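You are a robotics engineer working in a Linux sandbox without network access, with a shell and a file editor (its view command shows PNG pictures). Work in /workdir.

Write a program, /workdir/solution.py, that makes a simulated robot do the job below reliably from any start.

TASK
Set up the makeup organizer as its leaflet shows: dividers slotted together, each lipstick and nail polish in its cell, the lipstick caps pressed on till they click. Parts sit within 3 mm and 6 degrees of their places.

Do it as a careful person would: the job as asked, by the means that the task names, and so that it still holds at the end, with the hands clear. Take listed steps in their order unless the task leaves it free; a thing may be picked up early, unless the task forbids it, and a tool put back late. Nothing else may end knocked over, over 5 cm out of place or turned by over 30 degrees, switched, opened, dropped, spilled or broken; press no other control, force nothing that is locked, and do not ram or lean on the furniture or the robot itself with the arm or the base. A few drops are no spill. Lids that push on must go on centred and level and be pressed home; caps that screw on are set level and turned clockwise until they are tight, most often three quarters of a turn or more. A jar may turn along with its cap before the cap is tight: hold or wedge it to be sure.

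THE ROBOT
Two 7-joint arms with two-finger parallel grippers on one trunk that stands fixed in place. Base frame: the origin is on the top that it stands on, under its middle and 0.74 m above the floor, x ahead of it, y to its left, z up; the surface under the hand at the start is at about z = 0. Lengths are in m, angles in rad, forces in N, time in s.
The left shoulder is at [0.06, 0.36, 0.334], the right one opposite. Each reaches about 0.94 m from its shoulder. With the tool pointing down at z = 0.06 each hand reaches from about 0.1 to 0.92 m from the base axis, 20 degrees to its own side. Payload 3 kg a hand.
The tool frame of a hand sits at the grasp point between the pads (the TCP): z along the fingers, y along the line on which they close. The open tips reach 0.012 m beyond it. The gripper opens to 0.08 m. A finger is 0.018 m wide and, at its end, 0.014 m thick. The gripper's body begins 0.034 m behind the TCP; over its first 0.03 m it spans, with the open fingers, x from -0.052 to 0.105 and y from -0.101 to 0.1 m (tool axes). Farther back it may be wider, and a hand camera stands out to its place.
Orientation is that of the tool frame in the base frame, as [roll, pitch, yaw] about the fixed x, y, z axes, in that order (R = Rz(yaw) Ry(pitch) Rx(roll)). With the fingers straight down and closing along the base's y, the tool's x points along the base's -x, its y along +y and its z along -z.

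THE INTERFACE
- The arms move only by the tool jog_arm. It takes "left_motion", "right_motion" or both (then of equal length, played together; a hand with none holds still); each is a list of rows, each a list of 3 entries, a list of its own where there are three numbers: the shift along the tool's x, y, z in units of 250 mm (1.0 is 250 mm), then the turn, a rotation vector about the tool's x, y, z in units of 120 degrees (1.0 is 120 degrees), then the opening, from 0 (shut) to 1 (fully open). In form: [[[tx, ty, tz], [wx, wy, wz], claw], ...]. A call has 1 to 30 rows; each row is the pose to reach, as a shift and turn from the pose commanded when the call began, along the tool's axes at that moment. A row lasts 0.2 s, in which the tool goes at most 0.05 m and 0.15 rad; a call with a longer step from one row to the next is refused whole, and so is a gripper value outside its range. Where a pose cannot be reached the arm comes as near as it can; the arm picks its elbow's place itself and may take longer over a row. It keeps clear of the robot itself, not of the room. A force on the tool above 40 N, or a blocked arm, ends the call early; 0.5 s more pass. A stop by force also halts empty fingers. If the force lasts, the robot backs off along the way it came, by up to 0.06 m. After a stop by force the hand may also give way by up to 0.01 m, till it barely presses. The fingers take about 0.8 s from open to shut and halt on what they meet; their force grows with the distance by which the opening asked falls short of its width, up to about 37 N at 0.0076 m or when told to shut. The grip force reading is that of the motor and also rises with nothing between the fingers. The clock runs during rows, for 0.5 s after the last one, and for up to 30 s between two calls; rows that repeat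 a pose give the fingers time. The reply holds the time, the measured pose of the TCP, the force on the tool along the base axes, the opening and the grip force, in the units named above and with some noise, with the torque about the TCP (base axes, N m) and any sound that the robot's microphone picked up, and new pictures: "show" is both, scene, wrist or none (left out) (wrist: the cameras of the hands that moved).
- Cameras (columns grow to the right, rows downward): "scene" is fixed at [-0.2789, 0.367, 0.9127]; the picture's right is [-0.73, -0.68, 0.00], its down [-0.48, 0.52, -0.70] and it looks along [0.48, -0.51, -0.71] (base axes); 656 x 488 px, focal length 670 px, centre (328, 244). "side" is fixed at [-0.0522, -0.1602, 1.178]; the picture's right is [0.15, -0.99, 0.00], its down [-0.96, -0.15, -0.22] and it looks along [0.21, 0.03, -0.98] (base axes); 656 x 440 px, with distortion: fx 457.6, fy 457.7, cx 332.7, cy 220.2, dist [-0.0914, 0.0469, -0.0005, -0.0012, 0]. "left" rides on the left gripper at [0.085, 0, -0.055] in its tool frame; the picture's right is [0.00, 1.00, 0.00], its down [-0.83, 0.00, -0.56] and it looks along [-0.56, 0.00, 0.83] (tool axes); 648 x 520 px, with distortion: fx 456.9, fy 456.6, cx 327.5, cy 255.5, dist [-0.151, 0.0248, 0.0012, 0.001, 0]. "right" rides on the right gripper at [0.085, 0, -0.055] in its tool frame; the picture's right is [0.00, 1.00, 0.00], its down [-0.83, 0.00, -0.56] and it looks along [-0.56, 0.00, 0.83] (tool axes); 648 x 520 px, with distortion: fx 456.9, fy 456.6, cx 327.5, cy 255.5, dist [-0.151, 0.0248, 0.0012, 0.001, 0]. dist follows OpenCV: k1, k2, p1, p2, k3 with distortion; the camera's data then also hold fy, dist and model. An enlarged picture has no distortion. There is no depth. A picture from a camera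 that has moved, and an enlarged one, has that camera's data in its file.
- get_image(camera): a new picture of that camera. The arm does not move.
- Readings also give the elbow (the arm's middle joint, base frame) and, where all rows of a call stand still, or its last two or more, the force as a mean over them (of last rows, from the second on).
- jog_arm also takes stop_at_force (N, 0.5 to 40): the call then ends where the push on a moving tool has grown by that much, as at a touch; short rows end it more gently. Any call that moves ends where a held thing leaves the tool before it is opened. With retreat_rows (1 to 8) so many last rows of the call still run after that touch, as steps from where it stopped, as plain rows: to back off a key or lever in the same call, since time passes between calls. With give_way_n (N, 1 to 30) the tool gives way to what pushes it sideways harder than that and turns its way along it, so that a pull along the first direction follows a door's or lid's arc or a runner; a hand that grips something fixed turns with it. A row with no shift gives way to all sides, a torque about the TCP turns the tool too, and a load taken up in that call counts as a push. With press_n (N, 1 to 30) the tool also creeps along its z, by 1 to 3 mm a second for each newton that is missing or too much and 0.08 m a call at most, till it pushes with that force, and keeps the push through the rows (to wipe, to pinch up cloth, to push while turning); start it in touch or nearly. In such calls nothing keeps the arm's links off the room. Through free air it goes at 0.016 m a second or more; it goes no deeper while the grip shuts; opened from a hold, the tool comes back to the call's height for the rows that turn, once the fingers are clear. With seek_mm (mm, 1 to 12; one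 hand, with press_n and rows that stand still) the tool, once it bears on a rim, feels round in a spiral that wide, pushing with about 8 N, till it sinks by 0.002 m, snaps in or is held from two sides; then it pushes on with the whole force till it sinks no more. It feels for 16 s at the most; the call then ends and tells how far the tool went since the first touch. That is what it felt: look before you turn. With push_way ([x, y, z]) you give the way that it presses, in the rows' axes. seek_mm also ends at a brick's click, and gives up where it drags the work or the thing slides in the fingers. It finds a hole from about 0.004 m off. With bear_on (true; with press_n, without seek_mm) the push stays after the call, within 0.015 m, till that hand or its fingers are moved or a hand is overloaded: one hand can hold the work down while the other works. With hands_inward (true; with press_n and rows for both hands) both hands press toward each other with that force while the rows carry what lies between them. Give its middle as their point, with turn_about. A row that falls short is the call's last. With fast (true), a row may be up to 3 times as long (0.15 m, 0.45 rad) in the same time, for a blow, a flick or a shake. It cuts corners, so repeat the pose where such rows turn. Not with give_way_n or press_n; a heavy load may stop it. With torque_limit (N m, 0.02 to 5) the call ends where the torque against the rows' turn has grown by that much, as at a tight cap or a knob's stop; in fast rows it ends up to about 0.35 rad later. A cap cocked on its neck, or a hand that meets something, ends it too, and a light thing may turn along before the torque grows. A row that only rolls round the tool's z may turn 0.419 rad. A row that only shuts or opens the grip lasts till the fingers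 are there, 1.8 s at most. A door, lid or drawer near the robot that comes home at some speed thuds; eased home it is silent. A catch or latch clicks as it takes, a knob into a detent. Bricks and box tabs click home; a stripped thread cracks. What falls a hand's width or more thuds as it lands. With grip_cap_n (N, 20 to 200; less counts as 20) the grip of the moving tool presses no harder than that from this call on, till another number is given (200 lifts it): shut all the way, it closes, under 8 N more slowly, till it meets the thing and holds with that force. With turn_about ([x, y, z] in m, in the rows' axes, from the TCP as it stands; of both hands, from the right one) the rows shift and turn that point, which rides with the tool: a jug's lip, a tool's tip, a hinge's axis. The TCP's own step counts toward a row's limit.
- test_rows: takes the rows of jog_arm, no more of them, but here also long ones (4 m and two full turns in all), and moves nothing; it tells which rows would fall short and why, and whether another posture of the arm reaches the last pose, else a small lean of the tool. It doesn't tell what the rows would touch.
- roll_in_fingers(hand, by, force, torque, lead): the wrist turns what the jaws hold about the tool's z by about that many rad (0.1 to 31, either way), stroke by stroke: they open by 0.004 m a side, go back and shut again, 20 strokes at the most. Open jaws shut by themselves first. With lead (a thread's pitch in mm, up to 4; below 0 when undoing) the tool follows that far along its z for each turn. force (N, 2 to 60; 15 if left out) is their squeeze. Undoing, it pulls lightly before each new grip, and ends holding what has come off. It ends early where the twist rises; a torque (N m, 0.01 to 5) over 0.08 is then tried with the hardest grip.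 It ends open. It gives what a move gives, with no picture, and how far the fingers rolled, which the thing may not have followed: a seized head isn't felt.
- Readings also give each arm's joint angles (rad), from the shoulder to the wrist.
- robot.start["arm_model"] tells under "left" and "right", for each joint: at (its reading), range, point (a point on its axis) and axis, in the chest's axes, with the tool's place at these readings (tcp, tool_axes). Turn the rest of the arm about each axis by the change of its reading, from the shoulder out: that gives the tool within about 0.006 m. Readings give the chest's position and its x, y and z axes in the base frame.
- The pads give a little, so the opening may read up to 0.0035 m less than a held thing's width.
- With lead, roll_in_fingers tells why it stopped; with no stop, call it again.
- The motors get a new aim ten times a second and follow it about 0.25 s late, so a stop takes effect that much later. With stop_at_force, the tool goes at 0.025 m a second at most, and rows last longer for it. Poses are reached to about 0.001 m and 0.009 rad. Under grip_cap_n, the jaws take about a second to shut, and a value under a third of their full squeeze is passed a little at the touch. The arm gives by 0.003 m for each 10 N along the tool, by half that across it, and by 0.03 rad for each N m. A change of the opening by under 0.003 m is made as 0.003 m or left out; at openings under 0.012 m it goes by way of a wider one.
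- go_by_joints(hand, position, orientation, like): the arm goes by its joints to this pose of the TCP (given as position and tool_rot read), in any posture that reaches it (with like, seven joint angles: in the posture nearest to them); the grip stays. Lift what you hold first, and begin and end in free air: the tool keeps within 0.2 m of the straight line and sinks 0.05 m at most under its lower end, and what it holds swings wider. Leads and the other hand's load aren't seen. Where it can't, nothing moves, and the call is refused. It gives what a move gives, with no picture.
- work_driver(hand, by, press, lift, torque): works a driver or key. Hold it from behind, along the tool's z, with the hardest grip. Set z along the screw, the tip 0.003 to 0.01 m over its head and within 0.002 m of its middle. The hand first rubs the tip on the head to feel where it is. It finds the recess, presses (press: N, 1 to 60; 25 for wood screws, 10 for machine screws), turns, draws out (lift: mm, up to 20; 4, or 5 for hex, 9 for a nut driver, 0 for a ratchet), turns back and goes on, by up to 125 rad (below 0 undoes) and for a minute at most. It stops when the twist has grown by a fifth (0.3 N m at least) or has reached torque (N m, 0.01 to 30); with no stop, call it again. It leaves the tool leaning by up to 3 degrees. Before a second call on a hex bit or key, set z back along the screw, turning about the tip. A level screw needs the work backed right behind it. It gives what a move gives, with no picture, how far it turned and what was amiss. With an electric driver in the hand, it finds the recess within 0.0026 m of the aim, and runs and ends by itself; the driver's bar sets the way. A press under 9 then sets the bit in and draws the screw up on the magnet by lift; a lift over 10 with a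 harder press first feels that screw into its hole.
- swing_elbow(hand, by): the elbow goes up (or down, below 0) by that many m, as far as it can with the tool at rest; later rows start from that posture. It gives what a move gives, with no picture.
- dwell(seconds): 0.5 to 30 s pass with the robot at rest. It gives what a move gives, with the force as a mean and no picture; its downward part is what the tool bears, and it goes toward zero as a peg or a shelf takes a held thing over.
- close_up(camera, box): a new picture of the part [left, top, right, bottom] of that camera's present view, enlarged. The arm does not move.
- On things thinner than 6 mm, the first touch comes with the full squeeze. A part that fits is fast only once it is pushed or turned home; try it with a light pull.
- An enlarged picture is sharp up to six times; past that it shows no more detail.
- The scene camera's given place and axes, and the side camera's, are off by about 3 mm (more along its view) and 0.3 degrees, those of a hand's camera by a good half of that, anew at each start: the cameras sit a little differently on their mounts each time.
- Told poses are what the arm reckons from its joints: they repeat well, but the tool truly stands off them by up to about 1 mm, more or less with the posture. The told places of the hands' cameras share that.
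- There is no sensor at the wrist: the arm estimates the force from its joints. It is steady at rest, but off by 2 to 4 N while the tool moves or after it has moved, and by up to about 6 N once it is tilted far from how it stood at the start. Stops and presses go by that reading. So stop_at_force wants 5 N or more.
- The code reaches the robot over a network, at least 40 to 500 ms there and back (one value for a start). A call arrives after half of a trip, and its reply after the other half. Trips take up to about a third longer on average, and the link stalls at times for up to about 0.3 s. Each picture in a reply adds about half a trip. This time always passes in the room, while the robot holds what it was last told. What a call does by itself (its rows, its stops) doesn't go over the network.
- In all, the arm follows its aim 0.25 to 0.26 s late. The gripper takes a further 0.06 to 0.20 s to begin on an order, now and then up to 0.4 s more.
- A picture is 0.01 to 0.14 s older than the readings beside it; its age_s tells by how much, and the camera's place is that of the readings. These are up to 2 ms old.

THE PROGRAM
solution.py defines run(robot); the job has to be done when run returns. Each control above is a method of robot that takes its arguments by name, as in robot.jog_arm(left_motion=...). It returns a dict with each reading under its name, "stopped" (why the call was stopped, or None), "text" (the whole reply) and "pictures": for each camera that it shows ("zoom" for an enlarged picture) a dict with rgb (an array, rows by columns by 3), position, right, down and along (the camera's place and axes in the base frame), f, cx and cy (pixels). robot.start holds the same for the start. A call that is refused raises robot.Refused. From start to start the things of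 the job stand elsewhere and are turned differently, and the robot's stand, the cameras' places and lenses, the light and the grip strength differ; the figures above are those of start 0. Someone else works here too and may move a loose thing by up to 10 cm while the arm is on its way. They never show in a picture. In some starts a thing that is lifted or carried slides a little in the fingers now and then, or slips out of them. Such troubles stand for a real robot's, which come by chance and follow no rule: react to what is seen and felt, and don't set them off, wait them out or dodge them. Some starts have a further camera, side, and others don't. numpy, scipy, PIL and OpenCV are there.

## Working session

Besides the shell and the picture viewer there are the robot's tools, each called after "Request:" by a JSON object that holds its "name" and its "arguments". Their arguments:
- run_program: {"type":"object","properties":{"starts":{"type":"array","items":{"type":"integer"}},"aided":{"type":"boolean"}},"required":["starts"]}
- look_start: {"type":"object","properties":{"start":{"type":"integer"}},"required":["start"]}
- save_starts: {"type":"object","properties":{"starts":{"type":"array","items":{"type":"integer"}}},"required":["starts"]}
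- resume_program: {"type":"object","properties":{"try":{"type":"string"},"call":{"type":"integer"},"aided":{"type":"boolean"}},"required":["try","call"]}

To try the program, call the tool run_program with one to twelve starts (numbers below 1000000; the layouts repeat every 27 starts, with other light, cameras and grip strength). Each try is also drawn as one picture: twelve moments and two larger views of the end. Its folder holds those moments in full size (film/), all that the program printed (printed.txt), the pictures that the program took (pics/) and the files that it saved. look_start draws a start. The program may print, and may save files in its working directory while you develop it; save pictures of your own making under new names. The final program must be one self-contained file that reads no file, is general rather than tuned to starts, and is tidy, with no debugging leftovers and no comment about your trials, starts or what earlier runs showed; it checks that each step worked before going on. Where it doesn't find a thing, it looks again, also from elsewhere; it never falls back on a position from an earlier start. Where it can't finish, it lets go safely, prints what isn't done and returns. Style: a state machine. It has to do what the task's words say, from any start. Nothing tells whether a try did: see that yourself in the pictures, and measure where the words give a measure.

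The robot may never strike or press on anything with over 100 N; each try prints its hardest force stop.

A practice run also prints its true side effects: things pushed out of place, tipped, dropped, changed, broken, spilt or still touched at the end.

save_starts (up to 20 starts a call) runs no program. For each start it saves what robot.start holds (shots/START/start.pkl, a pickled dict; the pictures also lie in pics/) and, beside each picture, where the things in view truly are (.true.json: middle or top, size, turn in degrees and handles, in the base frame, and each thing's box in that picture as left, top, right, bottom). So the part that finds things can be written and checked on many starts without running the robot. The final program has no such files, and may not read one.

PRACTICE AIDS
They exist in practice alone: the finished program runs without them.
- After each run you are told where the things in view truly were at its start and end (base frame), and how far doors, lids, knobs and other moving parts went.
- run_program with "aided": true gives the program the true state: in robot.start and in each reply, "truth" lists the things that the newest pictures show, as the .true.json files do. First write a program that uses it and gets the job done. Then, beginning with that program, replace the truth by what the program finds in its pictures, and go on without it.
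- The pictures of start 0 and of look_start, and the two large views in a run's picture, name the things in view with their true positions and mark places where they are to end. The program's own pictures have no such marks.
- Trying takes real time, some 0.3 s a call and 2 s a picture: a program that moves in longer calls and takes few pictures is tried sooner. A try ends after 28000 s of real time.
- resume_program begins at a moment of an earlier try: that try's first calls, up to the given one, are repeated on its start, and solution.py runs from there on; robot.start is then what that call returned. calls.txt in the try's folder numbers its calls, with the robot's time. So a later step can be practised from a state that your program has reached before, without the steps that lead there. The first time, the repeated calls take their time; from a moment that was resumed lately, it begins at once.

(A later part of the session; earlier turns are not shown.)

```bash
cd /workdir/dev; cat src/f_find.py; cat src/g_plan.py
```

```text
# ---------------------------------------------------------------- finding the things

ON_TABLE = (4 * MM, 4 * MM, 0.6 * MM, 0.2 * DEG, 0.2 * DEG, 4 * DEG)
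IN_TRAY = (0.45 * MM, 0.45 * MM, 0.3 * MM, 0.2 * DEG, 0.2 * DEG, 0.7 * DEG)
PROPPED = (1 * MM, 0.4 * MM, 1.5 * MM, 0.3 * DEG, 2 * DEG, 0.5 * DEG)
UNCALIBRATED = np.repeat([5 * MM, 1 * DEG], 3)
CLEAR_LIKENESS, FAIR_LIKENESS, POOR_LIKENESS = 0.6, 0.33, 0.1
SHARP_FIT, FAIR_FIT = 0.72, 0.42
IN_HAND = (0.3 * MM, 0.4 * MM, 0.3 * MM, 0.3 * DEG, 0.25 * DEG)
SLID = (2.5 * MM, 0.4 * MM, 2.5 * MM, 0.3 * DEG, 0.3 * DEG)
SWUNG = (1 * MM, 0.4 * MM, 1 * MM, 0.3 * DEG, 1 * DEG)
LEAST_SLIDE = 2 * MM
# How a held thing may have moved: how unlikely that is, the slide down and across, and the swing.
SLIPS = sorted((0.012 * (slide + abs(across)) + 0.006 * abs(swing), slide * MM, across * MM, swing * DEG)
               for slide in (0, 2.5, 5, 7.5, 10, 13, 16) for across in (0, -2.5, 2.5, -5, 5)
               for swing in (0, -3, 3, -6, 6, -10, 10, -15, 15, -20, 20) if abs(across) < 5 or not swing)
WORK_SPACE = ((-0.45, -0.85), (0.69, 0.9))
WALL_MARGIN = 10 * MM
RACK_SLOTS = [shift(y=y * MM, z=SEAT[RACK]) for y in (60, 20, -20, -60)]


def showing(thing, views):
    """The views that hold some of a thing, those with the most of it first."""
    counts = [view.shows(thing.skin[::7]).sum() for view in views]
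    return [views[k] for k in np.argsort(counts, kind="stable")[::-1] if counts[k]]


class Table:
    """Everything on the table, kept up to date with the pictures."""

    def __init__(self):
        self.low, self.high = np.array(WORK_SPACE)
        self.leaflet, self.tray, self.rack = Thing(LEAFLET), Thing(TRAY), Thing(RACK)
        dividers = [Thing(LONG), Thing(SHORT), Thing(SHORT), Thing(SHORT)]
        for divider, slot in zip(dividers, RACK_SLOTS):
            divider.base, divider.local = self.rack, slot
        self.parts = dividers + [Thing(kind, None if kind == CAP else colour)
                                 for kind in (POLISH, LIPSTICK, CAP) for colour in COLOURS]

    @property
    def things(self):
        return [self.leaflet, self.tray, self.rack] + self.parts

    def known(self, *but):
        return [thing for thing in self.things if thing.pose is not None and thing not in but]

    def lost(self):
        return [thing for thing in self.things if thing.local is None]

    def riders(self, base):
        return [thing for thing in self.parts if thing.base is base]

    def inside(self, points):
        """How far points are from the edge of the work space."""
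        return np.minimum(points[..., :2] - self.low, self.high - points[..., :2]).min(-1)

    def find_wall(self, views):
        """Let the work space reach as far ahead as the mat does, which ends at the wall."""
        xs, ys = np.arange(0.55, 0.9, 2 * MM), np.arange(-0.75, 0.5, 0.02)
        points, votes = np.array([(x, y, 0) for x in xs for y in ys]), 0
        for view in views:
            bare = view.shows(points) & (cast_all(self.known(), view.eye, unit(points - view.eye))[1] == MAT)
            votes += (bare * (view.share(MAT, view.project(points)) - 0.5)).reshape(len(xs), -1).sum(1)
        if np.sum(votes) and np.cumsum(votes).max() > 50:
            self.high[X] = xs[np.cumsum(votes).argmax()] - WALL_MARGIN

    def update(self, views):
        """Check all that is believed against new views, and look for what is lost or has come into view."""
        unseen = [thing for thing in self.things
                  if thing.pose is not None and thing.base is None and not self.review(thing, views)]
        for thing in self.lost():
            self.find(thing, views)
        for thing in unseen:
            if thing in self.parts:
                self.find_moved(thing, views)

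    def review(self, thing, views):
        """Follow a thing that is not quite where it was, or give it up for lost. Tells whether it was in view."""
        views = showing(thing, views)
        likeness, sights = judge(thing, views, self.known(thing))
        if sights < 0.4:
            return False
        if likeness < FAIR_LIKENESS:
            believed = thing.pose
            better, sights = self.settle(thing, views, 8 * MM)
            if better < max(FAIR_LIKENESS, likeness + 0.15) or sights < 0.4:
                thing.pose = believed
                if likeness < POOR_LIKENESS:
                    thing.lose()
        return True

    def measure(self, thing, views):
        """Measure a thing that rests near its believed pose. Tells the share of its edges that were found."""
        thing.level()
        start, others, best = thing.pose, self.known(thing), (0.0, 0.0, thing.pose)
        if thing.base is self.tray and views:
            support = fit_edges(thing, views, others, IN_TRAY, reach=1 * MM)
            thing.pose = thing.pose if thing.is_round else start
            best = (support + 0.15, support, thing.pose)
            if thing.is_divider or support > (0.62 if thing.is_round else 0.5):
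                return support
        reach = max(2.5 * MM, 0.04 * thing.shape.radius)
        for x, y in ((0, 0), (0, 1), (0, -1), (1, 0), (-1, 0)) if views else ():
            thing.pose = shift(*rot(Z, heading(start[:3, X])) @ (x * reach, y * reach, 0)) @ start
            support = fit_edges(thing, views, others, ON_TABLE, reach=reach)
            best = max(best, (support - 0.04 * abs(x + y), support, thing.pose), key=lambda fit: fit[0])
            if best[0] > SHARP_FIT:
                break
        _, support, thing.pose = best
        return support

    def measure_held(self, thing, view):
        """Measure how a thing sits in the fingers, where it may have slid or swung. Tells how sharp the fit is."""
        tool, others, hold = thing.base.pose, self.known(thing), thing.hold
        frame = tool @ turn(Y, math.atan2(hold[X, Z], hold[Z, Z]))
        down = -tool[Z, :3] * (1, 0, 1)
        hangs = thing.stands and thing.kind in (LIPSTICK, POLISH)

        def fit(start, spread, reach):
            thing.local = start
            spin = (0.4 if thing.is_divider else 2) * DEG
            return fit_edges(thing, [view], others, (*spread, spin), frame, reach), thing.local

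        support, steady = fit(hold, IN_HAND, 1 * MM)
        best = (support + 0.08, support, steady)
        support, local = fit(steady, SLID, 1 * MM)
        if norm((local - hold)[::2, 3]) > LEAST_SLIDE and support > best[1] - 0.03 and not thing.is_divider:
            best = (support, support, local)
        for doubt, slide, across, swing in SLIPS if thing.is_divider or best[1] < SHARP_FIT else ():
            if best[0] < 0.88 - doubt and not (hangs and swing):
                move = shift(*down * slide + np.cross(down, (0, across, 0))) @ turn(Y, swing)
                support, local = fit(move @ hold, SWUNG if swing or thing.is_divider else SLID, 1.5 * MM)
                best = max(best, (support - doubt, support, local), key=lambda option: option[0])
        _, support, thing.local = best
        if thing.local is not steady:
            thing.hold = thing.local
        return support

    def measure_seating(self, divider, seat, views):
        """Find from side views how high each end of a divider stands over its seat. Tells how sharp the fit is."""
        others, half = self.known(divider), divider.shape.bounds[1, X]
        divider.pose = seat
        support = fit_edges(divider, views, others, IN_TRAY, reach=1 * MM)
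        best = (support + 0.1, support, seat)
        for first, second in itertools.product(np.arange(0, 29, 4) * MM, repeat=2):
            if best[0] > 0.85:
                break
            divider.pose = seat @ shift(z=(first + second) / 2) @ turn(Y, math.asin((first - second) / (2 * half)))
            support = fit_edges(divider, views, others, PROPPED, divider.pose, 1.5 * MM)
            best = max(best, (support, support, divider.pose), key=lambda fit: fit[0])
        _, support, divider.pose = best
        return support

    def find_mouth(self, cap, view):
        """Turn a cap's pose the right way round: its open end is a dark disc in a bright ring."""
        length = cap.shape.bounds[1, Z]
        facing = unit(view.eye - cap.middle) @ cap.pose[:3, Z]
        rings = apply(cap.pose @ shift(z=length * (facing > 0)),
                      np.multiply.outer((2 * MM, 4 * MM, 6 * MM, 10.3 * MM), rot(Z, CIRCLE)[..., X]))
        ways = rings[-1] - view.eye
        in_sight = view.shows(rings[-1]) & (cast_all(self.known(cap), view.eye, unit(ways))[0] > norm(ways) - 3 * MM)
        if abs(facing) > 0.35 and in_sight.mean() > 0.8:
            light = sample(view.tones, view.project(rings))[..., 0] ** 2
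            if (np.median(light[:-1]) < 0.62 * np.median(light[-1])) == (facing > 0):
                cap.pose = cap.pose @ shift(z=length) @ turn(Y, math.pi)
            cap.examined = True

    def find_front(self, views):
        """Turn the tray's pose the right way round, by its label and its slots."""
        tray, others, fits = self.tray, self.known(self.tray), []
        for pose in tray.spun((0, 180)):
            fits.append([0, pose])
            for view in views:
                tray.pose = pose
                fits[-1][0] += fit_edges(tray, [view], others, UNCALIBRATED, reach=5 * MM)
        tray.pose = max(fits, key=lambda fit: fit[0])[1]

    def settle(self, thing, views, reach):
        """Measure a thing that may be some way from its believed pose, and judge the result."""
        others = self.known(thing)
        spins = [0] if thing.is_round and thing.stands else [0, -4, 4, -8, 8]
        match_colours(thing, views[:3], others, thing.spun(spins), shift_grid(reach, 4))
        self.measure(thing, views)
        return judge(thing, views, others)

    def find(self, thing, views):
        if thing is self.leaflet:
            return self.find_leaflet(views)
        whole = thing.with_riders(self.riders(thing)) if self.riders(thing) else thing
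        thing.pose = self.search(whole, views, self.patches(thing, views), FAIR_LIKENESS)
        if thing is self.tray and thing.pose is not None and thing.last_seen is not None:
            thing.pose = max(thing.spun((0, 180)), key=lambda pose: pose[:3, X] @ thing.last_seen[:3, X])
        thing.examined = False
        return thing.pose is not None

    def find_moved(self, thing, views):
        believed = thing.pose
        patches = [patch for patch in self.patches(thing, views) if norm(patch[0] - thing.middle) < 0.13]
        thing.pose = None
        found = self.search(thing, views, patches, 0.5)
        thing.pose = believed if found is None else found
        thing.examined &= found is None

    def find_leaflet(self, views):
        leaflet = self.leaflet
        leaflet.pose = shift(0.5, 0, 0) @ turn(Y, 30 * DEG)
        for reach, count, turns in ((0.3, 12, (-10, 0, 10)), (0.03, 5, range(-9, 10, 3)), (0.006, 3, (-1, 0, 1))):
            match_colours(leaflet, views, [], leaflet.spun(turns), shift_grid(reach, count), 25)
        fit_edges(leaflet, views, [], ON_TABLE, reach=8 * MM)
        likeness, sights = judge(leaflet, views, [])
        if likeness < FAIR_LIKENESS or sights < 0.3:
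            leaflet.pose = None
        return leaflet.pose is not None

    def patches(self, thing, views):
        """Places on the mat with a thing's colour and no known thing to account for it, the widest first."""
        material, stride, found = thing.shape.materials[0], 3, []
        alike = [other for other in self.known() if other.kind in (LEAFLET, RACK, LONG, SHORT)
                 or material in other.shape.materials or material in (WOOD, DARK_WOOD)]
        for view in views:
            coloured = view.shares[material][::stride, ::stride] > 128
            mask = np.zeros(coloured.shape, np.uint8)
            region = view.free == view.FAR if thing.kind == CAP else view.over_mat
            rows, columns = np.nonzero(coloured & region[::stride, ::stride])
            pixels = np.column_stack([columns, rows]) * stride
            for offset in ((0, 0), (4, 4), (-4, -4), (4, -4), (-4, 4)):
                pixels = pixels[cast_all(alike, view.eye, view.rays(pixels + offset))[1] == MAT]
            mask[pixels[:, 1] // stride, pixels[:, 0] // stride] = 1
            mask = cv2.morphologyEx(mask, cv2.MORPH_CLOSE, np.ones((3, 3)))
            _, _, stats, centres = cv2.connectedComponentsWithStats(mask)
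            places = view.at_height(centres[1:] * stride, min(thing.shape.middle[Z], 0.025))
            areas = stats[1:, cv2.CC_STAT_AREA] * (stride * view.pixel_size(places)) ** 2
            found += [(area, place, view) for area, place in zip(areas / thing.shape.radius ** 2, places)
                      if 0.04 < area < 8 and self.inside(place) > 0]
        return [patch[1:] for patch in sorted(found, key=lambda patch: -patch[0])]

    def search(self, thing, views, patches, least):
        """The pose near one of the patches at which the thing agrees best with the views, or None."""
        others, radius = self.known(), thing.shape.radius
        best = (least, None)
        for poses, (place, view) in itertools.product(thing.resting_poses(), patches[:5]):
            seeing = [view] + [other for other in views if other is not view and other.shows(place)[0]]
            match_colours(thing, seeing[:2], others, [shift(*place[:2]) @ pose for pose in poses],
                          shift_grid(0.55 * radius, 6), 25 if radius < 0.06 else 41)
            likeness, sights = self.settle(thing, seeing, 0.12 * radius)
            if likeness > best[0] and sights > 0.55:
                best = (likeness, thing.pose)
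                if likeness > CLEAR_LIKENESS:
                    break
        thing.pose = None
        return best[1]


MOUNT_SPREAD = np.repeat([2 * MM, 0.3 * DEG], 3)
POSTURE_SPREAD = np.repeat([0.35 * MM, 0.06 * DEG], 3)


def calibrate(arm, views, table):
    """Work out from views of the tray how a camera sits on its hand. Tells how far the views disagree."""
    tray, others = table.tray, table.known(table.tray)
    tray.level()
    for reach in (5 * MM, 2 * MM):
        start, frame = tray.pose, shift(*tray.middle)
        weights = np.concatenate([MOUNT_SPREAD, (0.01, 0.01, 0.4 * MM, 0.1 * DEG, 0.1 * DEG, 5 * DEG)]) ** -2
        normal, push = np.diag(weights), -weights * np.r_[twist_between(np.eye(4), arm.mount_error), np.zeros(6)]
        sightings = []
        for view in views:
            tray.pose = start
            if fit_edges(tray, [view], others, UNCALIBRATED, reach=reach) > 0.4:
                seen = twist_between(frame, tray.pose @ inverse(start) @ frame)
                weight = np.linalg.inv(tray.covariance + np.diag(POSTURE_SPREAD ** 2))
                slope = np.hstack([-adjoint(inverse(frame) @ view.pose), np.eye(6)])
                normal, push = normal + slope.T @ weight @ slope, push + slope.T @ weight @ seen
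                sightings.append((slope, seen))
        errors = np.linalg.solve(normal, push)
< truncated lines 278-354 >
...era and up from the foot, the width there (all mm), the cost.
GRIPS = {LONG: [(20, 28, 4, 0), (-20, 28, 4, 0.6), (58, 28, 4, 0.8)], SHORT: [(-18, 28, 4, 0), (18, 28, 4, 0.5)],
         LIPSTICK: [(0, 53, 17.8, 0), (0, 29, 23.6, 0.3)], POLISH: [(0, 54, 17.4, 0), (0, 65, 17.4, 0.3)],
         CAPPED: [(0, 63, 24, 0), (0, 29, 24, 0.3)],
         CAP: [(0, 27, 23.7, 0), (0, 17, 23.7, 0.2), (0, 7, 23.7, 0.4)]}
# A lying thing may be taken a little askew, for the closing fingers turn it square.
SKEW_GRIPS = {LIPSTICK: (0, 24, 23.6, 0.4), CAPPED: (0, 35, 24, 0.4), POLISH: (0, 18, 31.8, 0.8),
              CAP: (0, 17, 23.7, 0.2)}
SKEWS, SKEW_LENGTH = np.radians([0, 11, -11, 22, -22]), 35 * MM
# A lying cap may also be taken by its ends or across its corners: the turn from the usual grip, and the grip.
END_GRIPS = [(90, (0, 17.3, 34.6, 0.8)), (55, (0, 17.3, 41.5, 2.5)), (-55, (0, 17.3, 41.5, 2.5))]

Grasp = collections.namedtuple("Grasp", "cost thing pose hold width opening")
Reach = collections.namedtuple("Reach", "cost arm pose joints way")
Pick = collections.namedtuple("Pick", "cost grasp reach")


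def tightness(gap):
    return 80 * max(0, 0.009 - gap)


def tilt(pose):
    """The angle between a tool and straight down."""
    return math.acos(np.clip(-pose[Z, Z], -1, 1))


def around(balls, point, distance=0.3):
    return balls[norm(balls[:, :3] - point) < distance + balls[:, 3]]


def grip_frames(thing):
    """The most upright tool poses that take a thing, each with the width, the cost and a skew."""
    pose, found = thing.pose, []
    if thing.is_divider:
        lines = [side * pose[:3, Y] for side in (-1, 1) if abs(pose[Z, Y]) < 0.75]
    elif abs(pose[Z, Z]) > 0.995:
        lines = rot(Z, CIRCLE + heading(pose[:3, X]))[..., X]
    else:
        lines = [side * unit(np.cross(pose[:3, Z], UP)) for side in (-1, 1)]
    grips = list(itertools.product(lines, GRIPS[thing.kind], [0]))
    if thing.kind in SKEW_GRIPS and abs(pose[Z, Z]) < 0.2:
        grips += itertools.product(lines, [SKEW_GRIPS[thing.kind]], SKEWS)
        grips += [(rot(Z, yaw * DEG) @ line, grip, 0) for line in lines for yaw, grip in END_GRIPS if thing.kind == CAP]
    for closing, (x, z, width, cost), skew in grips:
        down = unit(closing * closing[Z] - UP)
        axes = np.column_stack([np.cross(closing, down), closing, down])
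        side = np.sign(axes[:, X] @ pose[:3, X])
        found.append((make_pose(apply(pose, (side * x * MM, 0, z * MM)), axes), width * MM, cost + 3 * abs(skew), skew))
    return found


class Planner:
    """Chooses how to take a thing and where to let go of it. It holds for one state of the table."""

    def __init__(self, room, shunned):
        self.room, self.table, self.shunned = room, room.table, shunned
        self.reaches, self.puts = {}, {}

    def reach(self, arm, pose, way=UP):
        """How an arm comes down to a tool pose along a straight way, or None."""
        key = (arm.name, way is UP, *pose.round(3).ravel())
        if key not in self.reaches:
            self.reaches[key] = self.room.best_posture(arm, [above(pose, HOVER, way), pose], shun=self.shunned)
        return self.reaches[key] and Reach(self.reaches[key][0], arm, pose, self.reaches[key][1], way)

    def slanting_reach(self, arm, grasp):
        """Close to its own foot an arm has no room to rise straight up, but it can come in the way its hand leans."""
        way = UP - unit(grasp.pose[:3, Z] * (1, 1, 0))
        if tilt(grasp.pose) < 5 * DEG or norm((grasp.pose[:3, 3] - arm.shoulder)[:2]) > 0.25:
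            return None
        reach = self.reach(arm, grasp.pose, way)
        if reach:
            balls = around(self.room.obstacles(grasp.thing), grasp.thing.middle)
            for pose in line_between(grasp.pose, above(grasp.pose, HOVER, way), 0.01):
                if min(self.room.hand_gap(pose, grasp.opening, balls), grasp.thing.gap_to(pose @ grasp.hold, balls)) < 2 * MM:
                    return None
        return reach and reach._replace(cost=reach.cost + 0.5)

    def grasps(self, thing, obstacles=None):
        """The grasps that the surroundings leave room for, the best first."""
        room, own, found = self.room, thing.balls(), []
        balls = around(room.obstacles() if obstacles is None else obstacles, thing.middle)
        for (frame, width, cost, skew), pitch in itertools.product(grip_frames(thing), PITCHES):
            square = frame @ turn(Y, pitch)
            rise = max(0, TABLE_MARGIN - room.hand_height(square, width + 0.02))
            square = above(square, rise)
            if rise > 6.5 * MM or box_gap(hand_boxes(width + 3 * MM), square, own) < 0.8 * MM:
                continue
            pose = make_pose(square[:3, 3], rot(Z, skew) @ square[:3, :3])
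            span = width * math.cos(skew) + SKEW_LENGTH * abs(math.sin(skew))
            gap, opening = max((room.hand_gap(pose, span + play, balls), span + play) for play in (0.009, 0.018))
            hold = inverse(square) @ thing.pose
            if thing.is_round:
                by_ends = abs(hold[Y, Z]) > 0.95
                hold = hold @ turn(Z, heading(hold[Z, :3]) if by_ends else heading(hold[Y, :3]) - math.pi / 2)
            if gap > 2 * MM:
                found.append(Grasp(cost + 0.5 * abs(pitch) + tightness(gap), thing, pose, hold, width, opening))
        return sorted(found, key=lambda grasp: grasp.cost)

    def picks(self, grasps, bound=lambda: np.inf):
        """The grasps that an arm can reach, for as long as they may cost less than the bound."""
        for grasp in grasps:
            if grasp.cost + EASY_POSTURE > bound():
                return
            for arm in self.room.arms:
                reach = self.reach(arm, grasp.pose) or self.slanting_reach(arm, grasp)
                if reach and grasp.cost + reach.cost < bound():
                    yield Pick(grasp.cost + reach.cost, grasp, reach)

    def can_take(self, thing, obstacles):
        return any(True for _ in self.picks(self.grasps(thing, obstacles)))

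    def put(self, arm, grasp, goals, least_gap):
        """The easiest way to bring a held thing to one of the goals, or None."""
        room, opening, options, best = self.room, grasp.width + RELEASE_PLAY, [], None
        poses = [goal @ inverse(grasp.hold) for goal in goals]
        if tilt(poses[0]) > MOST_TILT or room.hand_height(poses[0], opening) < TABLE_MARGIN - 1 * MM:
            return None
        balls = around(room.obstacles(grasp.thing), goals[0][:3, 3])
        for pose in poses:
            gap = room.hand_gap(pose, opening, balls)
            if gap > least_gap:
                options.append((tightness(gap) + tilt(pose), pose))
        for cost, pose in sorted(options, key=lambda option: option[0]):
            if best and cost + EASY_POSTURE > best.cost:
                break
            reach = self.reach(arm, pose)
            if reach and (best is None or cost + reach.cost < best.cost):
                best = reach._replace(cost=cost + reach.cost)
        return best

    def put_in(self, arm, grasp, place):
        key = (arm.name, place, *grasp.hold.round(3).ravel())
        if key not in self.puts:
            goals = [above(pose, place.release_height) for pose in place.poses()]
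            self.puts[key] = self.put(arm, grasp, goals, 1.2 * MM)
        return self.puts[key]

    def direct_pick(self, things, place, good_enough=0.0):
        """The best pick from which one of the things can go straight to the place, or None."""
        best = Pick(np.inf, None, None)
        grasps = sorted((grasp for thing in things for grasp in self.grasps(thing)), key=lambda grasp: grasp.cost)
        grasps = [grasp for grasp in grasps if tilt(place.poses()[0] @ inverse(grasp.hold)) < MOST_TILT]
        for pick in self.picks(grasps, lambda: best.cost - EASY_POSTURE if best.cost > good_enough else 0):
            put = self.put_in(pick.reach.arm, pick.grasp, place)
            if put and pick.cost + put.cost < best.cost:
                best = pick._replace(cost=pick.cost + put.cost)
        return best if best.grasp else None

    def press(self, cap, top, arm_at_hand):
        """The easiest way to set the shut fingers on the top of a cap, flat if it can be, or None."""
        balls, yaws = self.room.obstacles(cap), heading(self.table.tray.pose[:3, X]) + CIRCLE[::2]
        for pitches in ([0], [12, -12], [25, -25], [38]):
            poses = [shift(*top) @ turn(Z, yaw) @ TOOL_DOWN @ turn(Y, pitch * DEG)
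                     @ shift(np.sign(pitch) * FINGER_HALF_WIDTH, 0, -FINGER_TIP) for yaw in yaws for pitch in pitches]
            reaches = [self.reach(arm, pose) for pose in poses if self.room.hand_gap(pose, 0, balls) > 3 * MM
                       for arm in self.room.arms]
            if any(reaches):
                return min(filter(None, reaches), key=lambda reach: reach.cost + (reach.arm is not arm_at_hand))
        return None

    def free_spots(self, thing):
        """Open places on the table, the best first."""
        spots = np.array([(x, y) for x in np.arange(0.2, 0.58, 0.025) for y in np.arange(-0.55, 0.4, 0.025)])
        balls = self.room.obstacles(thing)
        balls = balls[balls[:, Z] < 0.2][::5]
        space = np.array([(norm(balls[:, :2] - spot) - balls[:, 3]).min() for spot in spots]) - thing.shape.radius
        score = np.minimum(space, 0.08) - 0.08 * norm(spots - (0.36, -0.05))
        score[space < 0.015] = -np.inf
        found = []
        while len(found) < 5 and np.isfinite(score.max()):
            found.append(spots[score.argmax()])
            score[norm(spots - found[-1]) < 0.12] = -np.inf
        return found

    def set_downs(self, arm, grasp):
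        """Ways to put a held thing down on an open place: standing if it can be, else lying in one of many turns."""
        thing = grasp.thing
        ways = [np.eye(4)] if thing.kind != CAP or thing.examined else []
        if not thing.is_divider:
            axes = (Y,) if thing.is_round else (Y, X)
            ways += [turn(axis, side * math.pi / 2) for axis in axes for side in (-1, 1)]
        for way, spot in itertools.product(ways, self.free_spots(thing)):
            goals = [shift(*spot) @ thing.set_down(turn(Z, yaw) @ way) for yaw in CIRCLE]
            groups = [goals] if way[Z, Z] > 0.5 else [goals[k:k + 3] for k in range(0, len(goals), 3)]
            yield from filter(None, (self.put(arm, grasp, group, 4 * MM) for group in groups))

    def put_as_taken(self, arm, grasp):
        """A way to put a thing down with the hand leaning as when it took it, right below if that is free, or None."""
        thing, balls, taken = grasp.thing, self.room.obstacles(), grasp.pose @ grasp.hold
        for spot in [thing.middle[:2]] + self.free_spots(thing):
            goals = [shift(*spot) @ thing.set_down(turn(Z, yaw) @ taken) for yaw in CIRCLE]
            for group in (goals[:1], goals) if thing.gap_to(goals[0], balls) > 3 * MM else ():
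                put = self.put(arm, grasp, group, 2 * MM)
                if put:
                    return put
        return None

    def put_aside(self, arm, grasp, place):
        """Where to put down a thing that cannot go to its place as it is held, and how much that helps (0 to 2)."""
        thing, best = grasp.thing, (-np.inf, None)
        believed = thing.base, thing.local
        for put in itertools.islice(self.set_downs(arm, grasp), 16):
            thing.put_on(None, put.pose @ grasp.hold)
            pick = place and self.direct_pick([thing], place, 2 * AWKWARD_POSTURE)
            if pick or place is None:
                use = 2 - 0.2 * max(0, pick.cost - 2 * AWKWARD_POSTURE) if pick else 2
            else:
                use = int(best[0] < 1 and (thing.pose[Z, Z] > 0.95 or self.can_stand_up(thing)))
            thing.base, thing.local = believed
            best = max(best, (use - 0.4 * max(0, put.cost - AWKWARD_POSTURE), put), key=lambda option: option[0])
            if best[0] == 2:
                break
        return best

    def can_stand_up(self, thing):
        return any(True for _ in self.picks([grasp for grasp in self.grasps(thing) if self.stands_up(grasp)]))

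    def stands_up(self, grasp):
        return self.room.hand_height(inverse(grasp.hold), grasp.opening) > TABLE_MARGIN - 1 * MM

    def relay_pick(self, things, place):
        """The best pick from which one of the things can be put down where it is easier to take, or None."""
        best, tried = (-99, None), collections.Counter()
        grasps = [grasp._replace(cost=grasp.cost + (0 if self.stands_up(grasp) else 1.5))
                  for thing in things for grasp in self.grasps(thing)]
        picks = list(itertools.islice(self.picks(sorted(grasps, key=lambda grasp: grasp.cost)), 40))
        for pick in sorted(picks, key=lambda pick: pick.cost):
            sort = (pick.reach.arm, round(pick.grasp.hold[Z, Z], 1), round(pick.grasp.hold[X, Z], 1))
            tried[sort] += 1
            if tried[sort] == 1 and len(tried) <= 5:
                best = max(best, (self.put_aside(pick.reach.arm, pick.grasp, place)[0], pick), key=lambda b: b[0])
                if best[0] == 2:
                    break
        return best[1]

    def blockers(self, thing):
        """The fewest parts that have to go for a thing to be taken; those in the tray stay if they can."""
        near = [part for part in self.table.known(thing) if part in self.table.parts
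                and not (part.is_divider and part.base) and norm(part.middle - thing.middle) < 0.2]
        if not self.can_take(thing, self.room.obstacles(*near)):
            return []
        for part in sorted(near, key=lambda part: (part.base is None, -norm(part.middle - thing.middle))):
            rest = [other for other in near if other is not part]
            if self.can_take(thing, self.room.obstacles(*rest)):
                near = rest
        return near

    def clearing_pick(self, things, depth=1):
        """A pick that takes away a part that stands in the way of one of the things, or None."""
        blockers = [part for thing in things for part in self.blockers(thing)]
        for part in sorted(blockers, key=lambda part: part.base is not None):
            pick = self.relay_pick([part], None)
            if pick:
                return pick
        return self.clearing_pick(blockers, depth - 1) if depth else None

    def early_pick(self, places, but):
        """A pick that brings out into the open a part that could not be taken once the tray is full, or None."""
        loose = [part for part in self.table.parts if part.base is None]
        later = np.concatenate([self.room.obstacles(*loose)] + [place.filled().balls() for place in places])
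        for part in loose:
            if part not in but and not self.can_take(part, later):
                pick = self.relay_pick([part], None) or self.clearing_pick([part])
                if pick:
                    return pick
        return None
```

```bash
cd /workdir/dev; cat src/d_things.py; cat dbg.py; cat sm lg off.py
```

```text
# ---------------------------------------------------------------- the things and their shapes

MAT, RED, PINK, ORANGE, PURPLE, GOLD, BLACK, WOOD, DARK_WOOD, WHITE, LABEL = range(11)
COLOURS = {RED: "red", PINK: "pink", ORANGE: "orange", PURPLE: "purple"}
LIPSTICK, CAPPED, POLISH, CAP = "lipstick", "capped lipstick", "nail polish", "lipstick cap"
LONG, SHORT, TRAY, RACK, LEAFLET = "long divider", "short divider", "tray", "rack", "leaflet"
VAGUE = -1.0
SEAT = {TRAY: 10.3 * MM, RACK: 8 * MM}


def block(x, y, z, material, rounding=0.0):
    """A box between these bounds with edges of this radius, in mm. The edges of a vague one are not measured."""
    bounds = np.sort([x, y, z]) * MM
    return (*bounds.mean(1), *np.diff(bounds)[:, 0] / 2, False, material, rounding * MM)


def barrel(radius, z, material, rounding=0.0):
    return block((-radius, radius), (-radius, radius), z, material)[:6] + (True, material, rounding * MM)


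def spans(end, slots, width):
    """The stretches between -end and end that slots of this width leave."""
    bounds = [-end] + [slot + side * width / 2 for slot in slots for side in (-1, 1)] + [end]
    return list(zip(bounds[::2], bounds[1::2]))


class Shape:
    """Boxes and upright cylinders in a thing's own frame, whose origin is in the middle of its foot."""

    def __init__(self, solids):
        self.solids = table = np.array(solids, float)
        self.centres, self.halves = table[:, :3], table[:, 3:6]
        self.round, self.materials, self.rounding = table[:, 6] > 0, table[:, 7].astype(int), table[:, 8]
        self.bounds = np.array([(self.centres - self.halves).min(0), (self.centres + self.halves).max(0)])
        self.middle = self.bounds.mean(0)
        self.radius = norm(self.bounds[1] - self.middle)
        self.spacing = max(5 * MM, self.radius / 15)
        self.skin = self.sample_skin(self.spacing)

    def sample_skin(self, spacing):
        found = []
        for centre, half, is_round in zip(self.centres, self.halves, self.round):
            steps = [np.linspace(-1, 1, math.ceil(2 * h / spacing) + 1) for h in half]
            grid = np.stack(np.meshgrid(*steps), -1).reshape(-1, 3)
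            grid = grid[abs(grid).max(1) == 1]
            if is_round:
                grid[:, :2] = unit(grid[:, :2]) * abs(grid[:, :2]).max(1, keepdims=True)
            found.append(centre + grid * half)
        found = np.concatenate(found)
        return found[np.unique(np.round(found / (spacing / 2)), axis=0, return_index=True)[1]]

    def lowest(self, rotation):
        """The height of the shape's lowest point over its origin when it is turned so."""
        reach = self.halves * abs(rotation[Z])
        sideways = np.where(self.round, norm(reach[:, :2]), reach[:, :2].sum(1))
        return (self.centres @ rotation[Z] - sideways - reach[:, Z]).min()

    def cast(self, eye, rays):
        """How far each ray goes till it meets the shape, the solid that it meets, and the axis of that face."""
        start = eye - self.centres
        rays = np.where(abs(rays) < 1e-9, 1e-9, rays)[:, None]
        middle, reach = -start / rays, self.halves / abs(rays)
        if self.round.any():
            flat, sideways = start[self.round, :2], rays[..., :2]
            square = (sideways ** 2).sum(-1)
            closest = -(flat * sideways).sum(-1) / square
            chord = closest ** 2 - ((flat ** 2).sum(-1) - self.halves[self.round, 0] ** 2) / square
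            middle[:, self.round, :2] = closest[..., None]
            reach[:, self.round, :2] = np.sqrt(np.maximum(chord, 0))[..., None]
        near = middle - reach
        enter = near.max(-1)
        enter[(enter >= (middle + reach).min(-1)) | (enter < 0)] = np.inf
        each, solid = np.arange(len(rays)), enter.argmin(1)
        return enter[each, solid], solid, near[each, solid].argmax(-1)

    def edges(self, eye, spacing):
        """Points on the edges and outlines that an eye might see, their directions, and the shifts that round them."""
        found = []

        def add_line(middle, axis, half, inset=(0, 0, 0)):
            count = max(1, round(2 * half / spacing))
            along = np.eye(3)[axis]
            points = middle + np.outer((np.arange(count) + 0.5) / count * 2 - 1, along) * half
            found.append((points, 0 * points + along, 0 * points + inset))

        for centre, half, is_round, radius in zip(self.centres, self.halves, self.round, self.rounding):
            if radius >= 0 and is_round:
                angles = np.linspace(0, 2 * math.pi, max(8, round(2 * math.pi * half[X] / spacing)), endpoint=False)
                frames = rot(Z, angles)
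                for side in (-1, 1):
                    points = centre + frames[..., X] * half[X] + (0, 0, side * half[Z])
                    found.append((points, frames[..., Y], 0 * points))
                    offset = (eye - centre)[:2]
                    if norm(offset) > 1.2 * half[X]:
                        angle = heading(offset) + side * math.acos(half[X] / norm(offset))
                        add_line(centre + rot(Z, angle)[:, X] * half[X], Z, half[Z])
            elif radius >= 0:
                for axis, first, second in itertools.product(range(3), (-1, 1), (-1, 1)):
                    corner = np.roll((0, first, second), axis)
                    sight = (eye - centre - corner * half) * abs(corner)
                    if radius == 0 or (sight * corner).min() < 0:
                        outward = unit(np.cross(sight, np.eye(3)[axis]))
                        inset = radius * (outward * np.sign(outward @ corner) - corner)
                        add_line(centre + corner * half, axis, half[axis] - radius, inset)
        return [np.concatenate(column) for column in zip(*found)]


def tray_solids():
    """The label is on the front wall, at -y."""
    solids = [block((-82.3, 82.3), (-38.3, 38.3), (0, 10.3), WHITE, VAGUE),
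              block((-40, 40), (-44.1, -43), (11.8, 28), LABEL)]
    for side in (-1, 1):
        solids += [block((-87, 87), (side * 38.3, side * 44), (3, 33), WHITE),
                   block((side * 82.3, side * 88), (-38.3, 38.3), (3, 33), WHITE)]
        solids += [block(x, (side * 34.1, side * 38.3), (10.3, 33), WHITE) for x in spans(82.3, (-40, 0, 40), 4.6)]
        solids += [block((side * 78.2, side * 82.3), y, (10.3, 33), WHITE) for y in spans(34.1, (-4,), 4.6)]
    return solids


@functools.lru_cache(maxsize=None)
def shape_of(kind, colour):
    """The shapes of the things. A bevel is a step between two solids."""
    if kind == LIPSTICK:
        return Shape([barrel(12, (0, 35.8), colour), barrel(9, (35.8, 54.8), GOLD), barrel(7.8, (54.8, 56), GOLD),
                      barrel(6.2, (56, 60), colour, VAGUE), barrel(5, (60, 64.8), colour, VAGUE)])
    if kind == CAPPED:
        return Shape([barrel(12, (0, 35.8), colour), barrel(12, (35.8, 69.5), GOLD), barrel(11.1, (69.5, 70.4), GOLD)])
    if kind == POLISH:
        return Shape([block((-15.9, 15.9), (-15.9, 15.9), (0, 35.1), colour, 2.0), barrel(8.7, (35.1, 71.1), BLACK)])
    if kind == CAP:
        return Shape([barrel(12, (0, 33.7), GOLD), barrel(11.1, (33.7, 34.6), GOLD)])
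    if kind == LONG:
        return Shape([block((-81.3, 81.3), (-2, 2), (1.2, 13.5), WOOD), block((-80.1, 80.1), (-2, 2), (0, 1.2), WOOD)]
                     + [block(x, (-2, 2), (13.5, 26.8), WOOD) for x in spans(81.3, (-40, 0, 40), 5.2)]
                     + [block(x, (-2, 2), (26.8, 28), WOOD) for x in spans(80.1, (-40, 0, 40), 7.6)])
    if kind == SHORT:
        return Shape([block((-37.3, 37.3), (-2, 2), (14.5, 28), WOOD)]
                     + [block(x, (-2, 2), (1.2, 14.5), WOOD) for x in spans(37.3, (-4,), 5.1)]
                     + [block(x, (-2, 2), (0, 1.2), WOOD) for x in spans(36.1, (-4,), 7.5)])
    if kind == TRAY:
        return Shape(tray_solids())
    if kind == LEAFLET:
        return Shape([block((0, 3), (-211, 211), (0, 297), WHITE)])
    return Shape([block((-33.7, 33.7), (-77.7, 77.7), (0, 8), DARK_WOOD)]
                 + [block((-33.7, 33.7), y, (8, 18), DARK_WOOD) for y in spans(77.7, (-60, -20, 20, 60), 6)])


class Thing:
    """A thing of the job, and where it is believed to be.

    Its base is what it moves with: the tray, the rack, an arm, or None for the table. Its local pose is
    given in the base's frame, and is None while the thing is lost.
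    """

    def __init__(self, kind, colour=None):
        self.colour = colour
        self.become(kind)
        self.base = self.local = self.hold = self.last_seen = None
        self.examined = False

    def become(self, kind):
        self.kind, self.shape = kind, shape_of(kind, self.colour)
        self.name = (COLOURS[self.colour] + " " if self.colour else "") + kind

    @property
    def pose(self):
        if self.base is None or self.local is None:
            return self.local
        return None if self.base.pose is None else self.base.pose @ self.local

    @pose.setter
    def pose(self, pose):
        self.local = pose if self.base is None else inverse(self.base.pose) @ pose

    def put_on(self, base, pose):
        self.base = base
        self.pose = pose

    def lose(self):
        self.last_seen = self.pose
        self.base = self.local = None

    @property
    def middle(self):
        return apply(self.pose, self.shape.middle)

    @property
    def is_round(self):
        return self.kind in (LIPSTICK, CAPPED, CAP)

    @property
    def is_divider(self):
        return self.kind in (LONG, SHORT)

    @property
    def stands(self):
        return abs(self.pose[Z, Z]) > 0.95

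    def spun(self, degrees):
        """The thing's pose, turned about the vertical through its middle."""
        middle = shift(*self.middle)
        return [middle @ turn(Z, angle * DEG) @ inverse(middle) @ self.pose for angle in degrees]

    def resting_poses(self):
        """For each way in which the thing can rest on the table, the usual first: its poses over the origin."""
        standing, lying, flat, circle = np.eye(4), turn(Y, 90 * DEG), turn(X, 90 * DEG), range(0, 360, 15)
        ways = {LIPSTICK: [(standing, [0]), (lying, circle)], CAPPED: [(standing, [0]), (lying, circle)],
                POLISH: [(standing, circle[:6]), (lying, circle)],
                CAP: [(lying, circle[:12]), (standing, [0])],
                LONG: [(standing, circle[:12]), (flat, circle)],
                SHORT: [(standing, circle), (flat, circle), (inverse(flat), circle)],
                TRAY: [(standing, circle)], RACK: [(standing, circle)]}[self.kind]
        return [[self.set_down(turn(Z, yaw * DEG) @ tilt) for yaw in yaws] for tilt, yaws in ways]

    def set_down(self, orientation):
        rotation = orientation[:3, :3]
        middle = rotation @ self.shape.middle
        return make_pose((-middle[X], -middle[Y], -self.shape.lowest(rotation)), rotation)

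    def level(self):
        """Take the last traces of tilt and height out of the pose of a thing that nearly rests on its base."""
        up = self.local[Z, :3]
        axis = abs(up).argmax()
        rest = unit(up * (1, 1, 0)) if self.is_round and axis != Z else np.eye(3)[axis] * np.sign(up[axis])
        if self.kind == LEAFLET or up @ rest < math.cos(5 * DEG):
            return
        middle = shift(*self.shape.middle)
        local = self.local @ middle @ twist_pose(np.r_[0, 0, 0, np.cross(rest, up)]) @ inverse(middle)
        lift = local[Z, 3] + self.shape.lowest(local[:3, :3]) - (0 if self.base is None else SEAT[self.base.kind])
        if abs(lift) < 2.5 * MM:
            self.local = above(local, -lift)

    def with_riders(self, riders):
        """A stand-in that has the shape of this thing together with those that sit square on it."""
        whole, solids = Thing(self.kind), [self.shape.solids]
        for rider in riders:
            its, rotation = rider.shape.solids.copy(), np.eye(3) if rider.is_round else rider.local[:3, :3]
            its[:, :3], its[:, 3:6] = apply(rider.local, its[:, :3]), its[:, 3:6] @ abs(rotation).T
            solids.append(its)
        whole.shape = Shape(np.concatenate(solids))
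        return whole

    def distance(self, points):
        """How far points are from the thing's bounding box."""
        local = apply(inverse(self.pose), points)
        return norm(np.maximum(np.maximum(self.shape.bounds[0] - local, local - self.shape.bounds[1]), 0))

    @property
    def skin(self):
        return apply(self.pose, self.shape.skin)

    def balls(self):
        radius = max(0.3 * MM, self.shape.spacing - 6.5 * MM)
        return np.column_stack([self.skin, np.full(len(self.shape.skin), radius)])

    def gap_to(self, pose, balls):
        shape = self.shape
        return box_gap(np.stack([shape.centres - shape.halves, shape.centres + shape.halves], 1), pose, balls)

    def cast(self, eye, rays):
        """For unit rays in the base frame: the distance to the thing, its material there and the face's axis."""
        depth, material, face = np.full(len(rays), np.inf), np.zeros(len(rays), int), np.zeros(len(rays), int)
        offset = self.middle - eye
        near = offset @ offset - (rays @ offset) ** 2 < self.shape.radius ** 2
        if near.any():
            depth[near], solid, face[near] = self.shape.cast(apply(inverse(self.pose), eye),
                                                             rays[near] @ self.pose[:3, :3])
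            material[near] = self.shape.materials[solid]
        return depth, material, face


def cast_all(things, eye, rays):
    """What each ray meets first: the distance, the material and a number for the face."""
    depth = np.where(rays[:, Z] < -1e-6, -(eye[Z] + 2 * MM) / np.minimum(rays[:, Z], -1e-6), 10.0)
    material, face = np.full(len(rays), MAT), np.full(len(rays), -1)
    for index, thing in enumerate(things):
        its_depth, its_material, its_face = thing.cast(eye, rays)
        nearer = its_depth < depth
        depth[nearer], material[nearer] = its_depth[nearer], its_material[nearer]
        face[nearer] = 3 * index + its_face[nearer]
    return depth, material, face


# ---- dev only
import pickle, time as _time, os, sys as _sys, builtins as _b, traceback as _tb
np.set_printoptions(precision=3, suppress=True, linewidth=200)
_LOG=open('log.txt','w',buffering=1); _T0=_time.time()
def log(*a): _b.print(*a,file=_LOG)
def print(*a): log('>>',*a); (_b.print(*a) if str(a[0]).startswith(('setback','not done','END')) else None)
def short(r): return ' | '.join(l for l in r['text'].split('\n') if not l.startswith(('left_','right_','chest','time','left joints','right joints','truth','stops so far')))[:260]
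def _mm(v): return '['+' '.join('%.1f'%(x*1e3) for x in v)+']'
def _tw(t): return _mm(t[:3])+'('+' '.join('%.2f'%(x/DEG) for x in t[3:])+')'
class Spy:
    def __init__(s, robot):
        s.r=robot; s.start=robot.start; s.Refused=robot.Refused; s.n=0; s.last=robot.start; s.truth=robot.start.get('truth'); s.tag=''; s.pic=None
    def __getattr__(s, name):
        def f(**kw):
            s.flush()
            try: r=getattr(s.r,name)(**kw)
            except s.Refused as e:
                log('  REFUSED',name,e); raise
            s.n+=1
            if r.get('truth'): s.truth=r['truth']
            if 'time' in r and name not in('get_image','close_up'):
                s.last=r
                h=kw.get('hand') or ('left' if 'left_motion' in kw else 'right')
                extra=short(r)
                if extra or r['stopped'] or (name=='jog_arm' and s.tag not in('survey','calibrate')):
                    log('    #%d %.1f %s %s p%s F%s gap %.1f/%.0f %s'%(s.n,r['time'],name[:3],h[0],_mm(r[h+'_position']),r[h+'_ft_force'],r[h+'_finger_gap']*1e3,r[h+'_grasp_force'],extra))
            for c,p in r.get('pictures',{}).items():
                d={k:v for k,v in p.items() if k!='rgb'}
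                d['png']=cv2.imencode('.png',p['rgb'][:,:,::-1])[1]
                d['camera']=kw.get('camera');d['truth']=r.get('truth');d['tag']=s.tag
                d['state']={k:v for k,v in s.last.items() if k.startswith(('left_','right_'))}
                d['n']=s.n; d['before']=s.model(); s.pic=d; log('    #%d picture'%s.n)
            return r
        return f
    def model(s):
        J=s.job; A=J.all; idx=lambda b: None if b is None else b.name if isinstance(b,Arm) else A.index(b); cp=lambda m: None if m is None else m.copy()
        return dict(high=J.table.high.copy(),things=[(idx(t.base),cp(t.local),dict(mouth=t.examined,kind=t.kind,hold=cp(t.hold),last_seen=cp(t.last_seen),gone=t not in J.table.things)) for t in A],
            arms={a.name:(a.mount_error.copy(),a.mat_tint,a.held_gap,a.opening) for a in J.driver.arms},
            job=dict(place=J.place and J.places.index(J.place),arm=J.arm and J.arm.name,grasp=J.grasp and tuple(J.grasp._replace(thing=idx(J.grasp.thing))),
                     target=J.target and (J.target.cost,J.target.arm.name,J.target.pose,J.target.joints,J.target.way),aims={a.name:a.aim for a in J.driver.arms},cal={a.name:a.calibrated for a in J.driver.arms}))
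    def flush(s):
        if s.pic: s.pic['after']=s.model(); pickle.dump(s.pic,open('p%04d.pkl'%s.pic['n'],'wb')); s.pic=None
def _vs_truth(th):
    c=[t for t in (SPY.truth or []) if t['name']==(th.name.replace('capped ','') if th.kind!=TRAY else 'makeup organizer')]
    if not c or th.pose is None: return ''
    mid=th.middle if th.kind!=CAPPED else apply(th.pose,(0,0,0.0325)); t=min(c,key=lambda t:norm(mid-t['centre']))
    return ' vs truth %s tilt %.0f/%s'%(_mm(mid-t['centre']),math.acos(min(1,th.pose[2,2]))/DEG,t.get('tilt'))
_lose=Thing.lose
def _lose2(s): log('      LOST',s.name); _lose(s)
Thing.lose=_lose2
_find=Table.find
def _find2(s,t,v):
    r=_find(s,t,v)
    if r and SPY.tag!='survey': log('      FOUND',t.name,_mm(t.middle),'up',t.pose[2,:3],_vs_truth(t))
    return r
Table.find=_find2
class Stop(BaseException): pass
def _wrap(name):
    f=getattr(Job,name)
    def g(s):
        SPY.tag=name
        log('%s #%d [%.0fs] %s'%(name.upper(),SPY.n,SPY.last['time'],'%s %s tilt %.0f'%(s.grasp.thing.name,s.arm.name,tilt(s.target.pose)/DEG) if name in('approach','insert','set_down') else ''))
        SPY.flush(); pickle.dump(dict(state=name,model=SPY.model(),readings={k:v for k,v in SPY.last.items() if k.startswith(('left_','right_'))},start={k:v for k,v in SPY.start.items() if k in('arm_model','chest position')}),open('s%04d.pkl'%SPY.n,'wb'))
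        HOOK(s,name)
        return f(s)
    g.__name__=name; setattr(Job,name,g)
for _n in STATES if 'STATES' in globals() else 'survey calibrate search choose approach take carry insert set_down check press recover finish inspect examine give_up check_seating'.split():
    if hasattr(Job,_n): _wrap(_n)
def HOOK(job,name):
    if job.setbacks.total()>=LIMIT: raise Stop
LIMIT=20; RESUME=None
def _load(T,A,arms,m):
    T.high=m.get('high',T.high)
    for n,a in arms.items(): a.mount_error,a.mat_tint,a.held_gap,a.opening=m['arms'][n]
    for t,(b,l,c) in zip(A,m['things']):
        t.base=None if b is None else arms[b] if isinstance(b,str) else A[b]; t.local=l
        if isinstance(b,str): arms[b].load=t
        if isinstance(c,dict):
            t.become(c['kind']); t.examined=c.get('mouth',False); t.hold=c['hold']; t.last_seen=c['last_seen']
            if c['gone']: T.parts.remove(t)
def _resume(J,R):
    m=R['model']; arms={a.name:a for a in J.driver.arms}; _load(J.table,J.all,arms,m); j=m['job']
    J.place=None if j['place'] is None else J.places[j['place']]; J.arm=arms.get(j['arm'])
    if j['grasp']: J.grasp=Grasp(*j['grasp']); J.grasp=J.grasp._replace(thing=J.all[J.grasp.thing])
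    if j['target']: t=j['target']; J.target=Reach(t[0],arms[t[1]],t[2],t[3],t[4] if len(t)>4 else UP)
    for n,a in arms.items(): a.aim=j['aims'][n]; a.calibrated=j['cal'][n]
    J.survey=getattr(J,R['state'])
_mh=Table.measure_held
def _mh2(s,th,v):
    global QUIET
    h=th.hold; QUIET=True; r=_mh(s,th,v); QUIET=False; t=twist_between(np.eye(4),th.local@inverse(h))
    log('      held %s s=%.2f %s%s%s'%(th.name,r,_tw(t),_vs_truth(th),' SLIP'*(th.hold is not h))); return r
Table.measure_held=_mh2
_me=Table.measure
def _me2(s,th,vs):
    p=th.pose; m=th.middle; r=_me(s,th,vs)
    if vs and SPY.tag not in('survey','calibrate') and _sys._getframe(1).f_code.co_name!='settle':
        log('      fit %s s=%.2f d%s(%.1f)%s'%(th.name,r,_mm(th.middle-m),Rotation.from_matrix(th.pose[:3,:3]@p[:3,:3].T).as_rotvec()[2]/DEG,_vs_truth(th)))
    return r
Table.measure=_me2
_ms=Table.measure_seating
def _ms2(s,th,seat,vs):
    r=_ms(s,th,seat,vs); log('      seating %s s=%.2f %s%s'%(th.name,r,_tw(twist_between(seat,th.pose)),_vs_truth(th))); return r
Table.measure_seating=_ms2
_cal=calibrate
def calibrate(arm,views,table):
    r=_cal(arm,views,table); log('      cal',arm.name,len(views),'%.2f'%(r*1e3),_tw(twist_between(np.eye(4),arm.mount_error))); return r
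_gbj=Driver.go_by_joints
def _gbj2(s,arm,j):
    r=_gbj(s,arm,j)
    if not r: log('      go_by_joints missed',arm.name,j,arm.joints-j,s.reply['stopped'])
    return r
Driver.go_by_joints=_gbj2
def run(robot):
    global SPY
    SPY=Spy(robot)
    if RESUME: SPY.start={**SPY.start,**RESUME['start']}; SPY.n=RESUME['n']
    job=SPY.job=Job(SPY); job.all=job.table.things
    if RESUME: _resume(job,RESUME)
    try: job.run()
    except Stop: print('END stopped by dev hook')
    except Exception: log(_tb.format_exc()); print('END crash',_tb.format_exc()[-300:])
    SPY.flush(); print('END t=%.0f real=%.0f setbacks=%d'%(SPY.last['time'],_time.time()-_T0,job.setbacks.total()))
    log('FINAL',[(pl.name,[round(x,1) for x in np.array(pl.miss(pl.occupant()))/(MM,DEG)]) for pl in job.places if pl.occupant()])
#!/usr/bin/env python3
# sm RUN [width]: one-line story of a run (exact name) or of all runs with that prefix
import sys,glob,os,re
a=sys.argv[1].rstrip('/'); W=int(sys.argv[2]) if len(sys.argv)>2 else 2500
ds=['/workdir/runs/'+a] if os.path.isdir('/workdir/runs/'+a) else sorted(glob.glob('/workdir/runs/'+a+'*'))
for d in ds:
    out=[]
    for l in open(d+'/log.txt'):
        l=l.strip()
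        if not re.search(r'^APPROACH|^SET_DOWN|^SEARCH|>>|LOST|FOUND|SLIP|missed|REFUSED',l): continue
        if 'REFUSED' in l: l='REF'
        elif 'missed' in l: l='miss'
        elif 'SLIP' in l:
            m=re.search(r'\[(\S+) \S+ (\S+)\]\(\S+ (\S+) ',l); l='slip(%s,%s,%s)'%m.groups()
        for x,y in ((r'^APPROACH #(\d+) \S+ ',r'; #\1 '),('>> inserted .* left ','in '),('>> setback: (the )?','!!'),('>> ',''),(' tilt ',' '),(' vs truth',''),('lipstick cap','cap'),('lipstick','lip'),('nail polish','pol'),(r'!!.* did not go in','!'),(r'SET_DOWN #(\d+) \S+',r'SD\1'),(' divider',''),(r'pressed (-?\d*\.\d)\d* True',r'pr\1'),(' right ',' R'),(' left ',' L')): l=re.sub(x,y,l)
        if out and out[-1][0]==l: out[-1][1]+=1
        else: out.append([l,1])
    print('==',os.path.basename(d),'|'.join(l+(' x%d'%n if n>1 else '') for l,n in out).replace('|;',';').replace('|!|','!|')[:W])
#!/usr/bin/env python3
# lg RUN a b [regex]: log lines between calls a and b
import sys,re
run,a,b=sys.argv[1],int(sys.argv[2]),int(sys.argv[3]); rx=sys.argv[4] if len(sys.argv)>4 else '.'
n=0
for l in open('/workdir/runs/%s/log.txt'%run):
    m=re.search(r'#(\d+)',l)
    if m: n=int(m.group(1))
    if a<=n<=b and re.search(rx,l) and not l.rstrip().endswith('picture'): print(('' if m else '%d '%n)+l.strip().replace('lipstick cap','cap').replace(' vs truth',' vs')[:170])
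from t20 import *
from show import _load
_d=open('/workdir/dev/dbg.py').read(); exec(_d[_d.index('def _resume'):_d.index('_mh=Table')])
class Fake:
    Refused=KeyError
    def __init__(s,st): s.start={**START,**st}
def job_at(run,n):
    d=glob.glob('/workdir/runs/%s'%run)[0]
    R=pickle.load(open(d+'/s%04d.pkl'%n,'rb'))
    st=R.get('readings') or getpic(run,max(k for k in allpics(run) if k<=n))['state']
    J=Job(Fake({**st,**R['start']})); J.all=J.table.things; _resume(J,R); return J
def topview(J,f='/workdir/tmp/m.png',extra=()):
    im=np.full((1000,900,3),255,np.uint8); px=lambda p:(int(450-p[1]*1000*0.55+-100),int(900-p[0]*1000*1.1))
    px=lambda p:(int(380-p[1]*600),int(800-p[0]*600))
    for b in TRUNK: cv2.circle(im,px(b),int(b[3]*600),(200,200,200),1)
    for a in J.driver.arms:
        for b in a.balls(): cv2.circle(im,px(b),int(b[3]*600),(230,200,200),1)
    for t in J.table.known():
        for p in t.skin: cv2.circle(im,px(p),1,(0,0,0),-1)
    cv2.imwrite(f,im)
```

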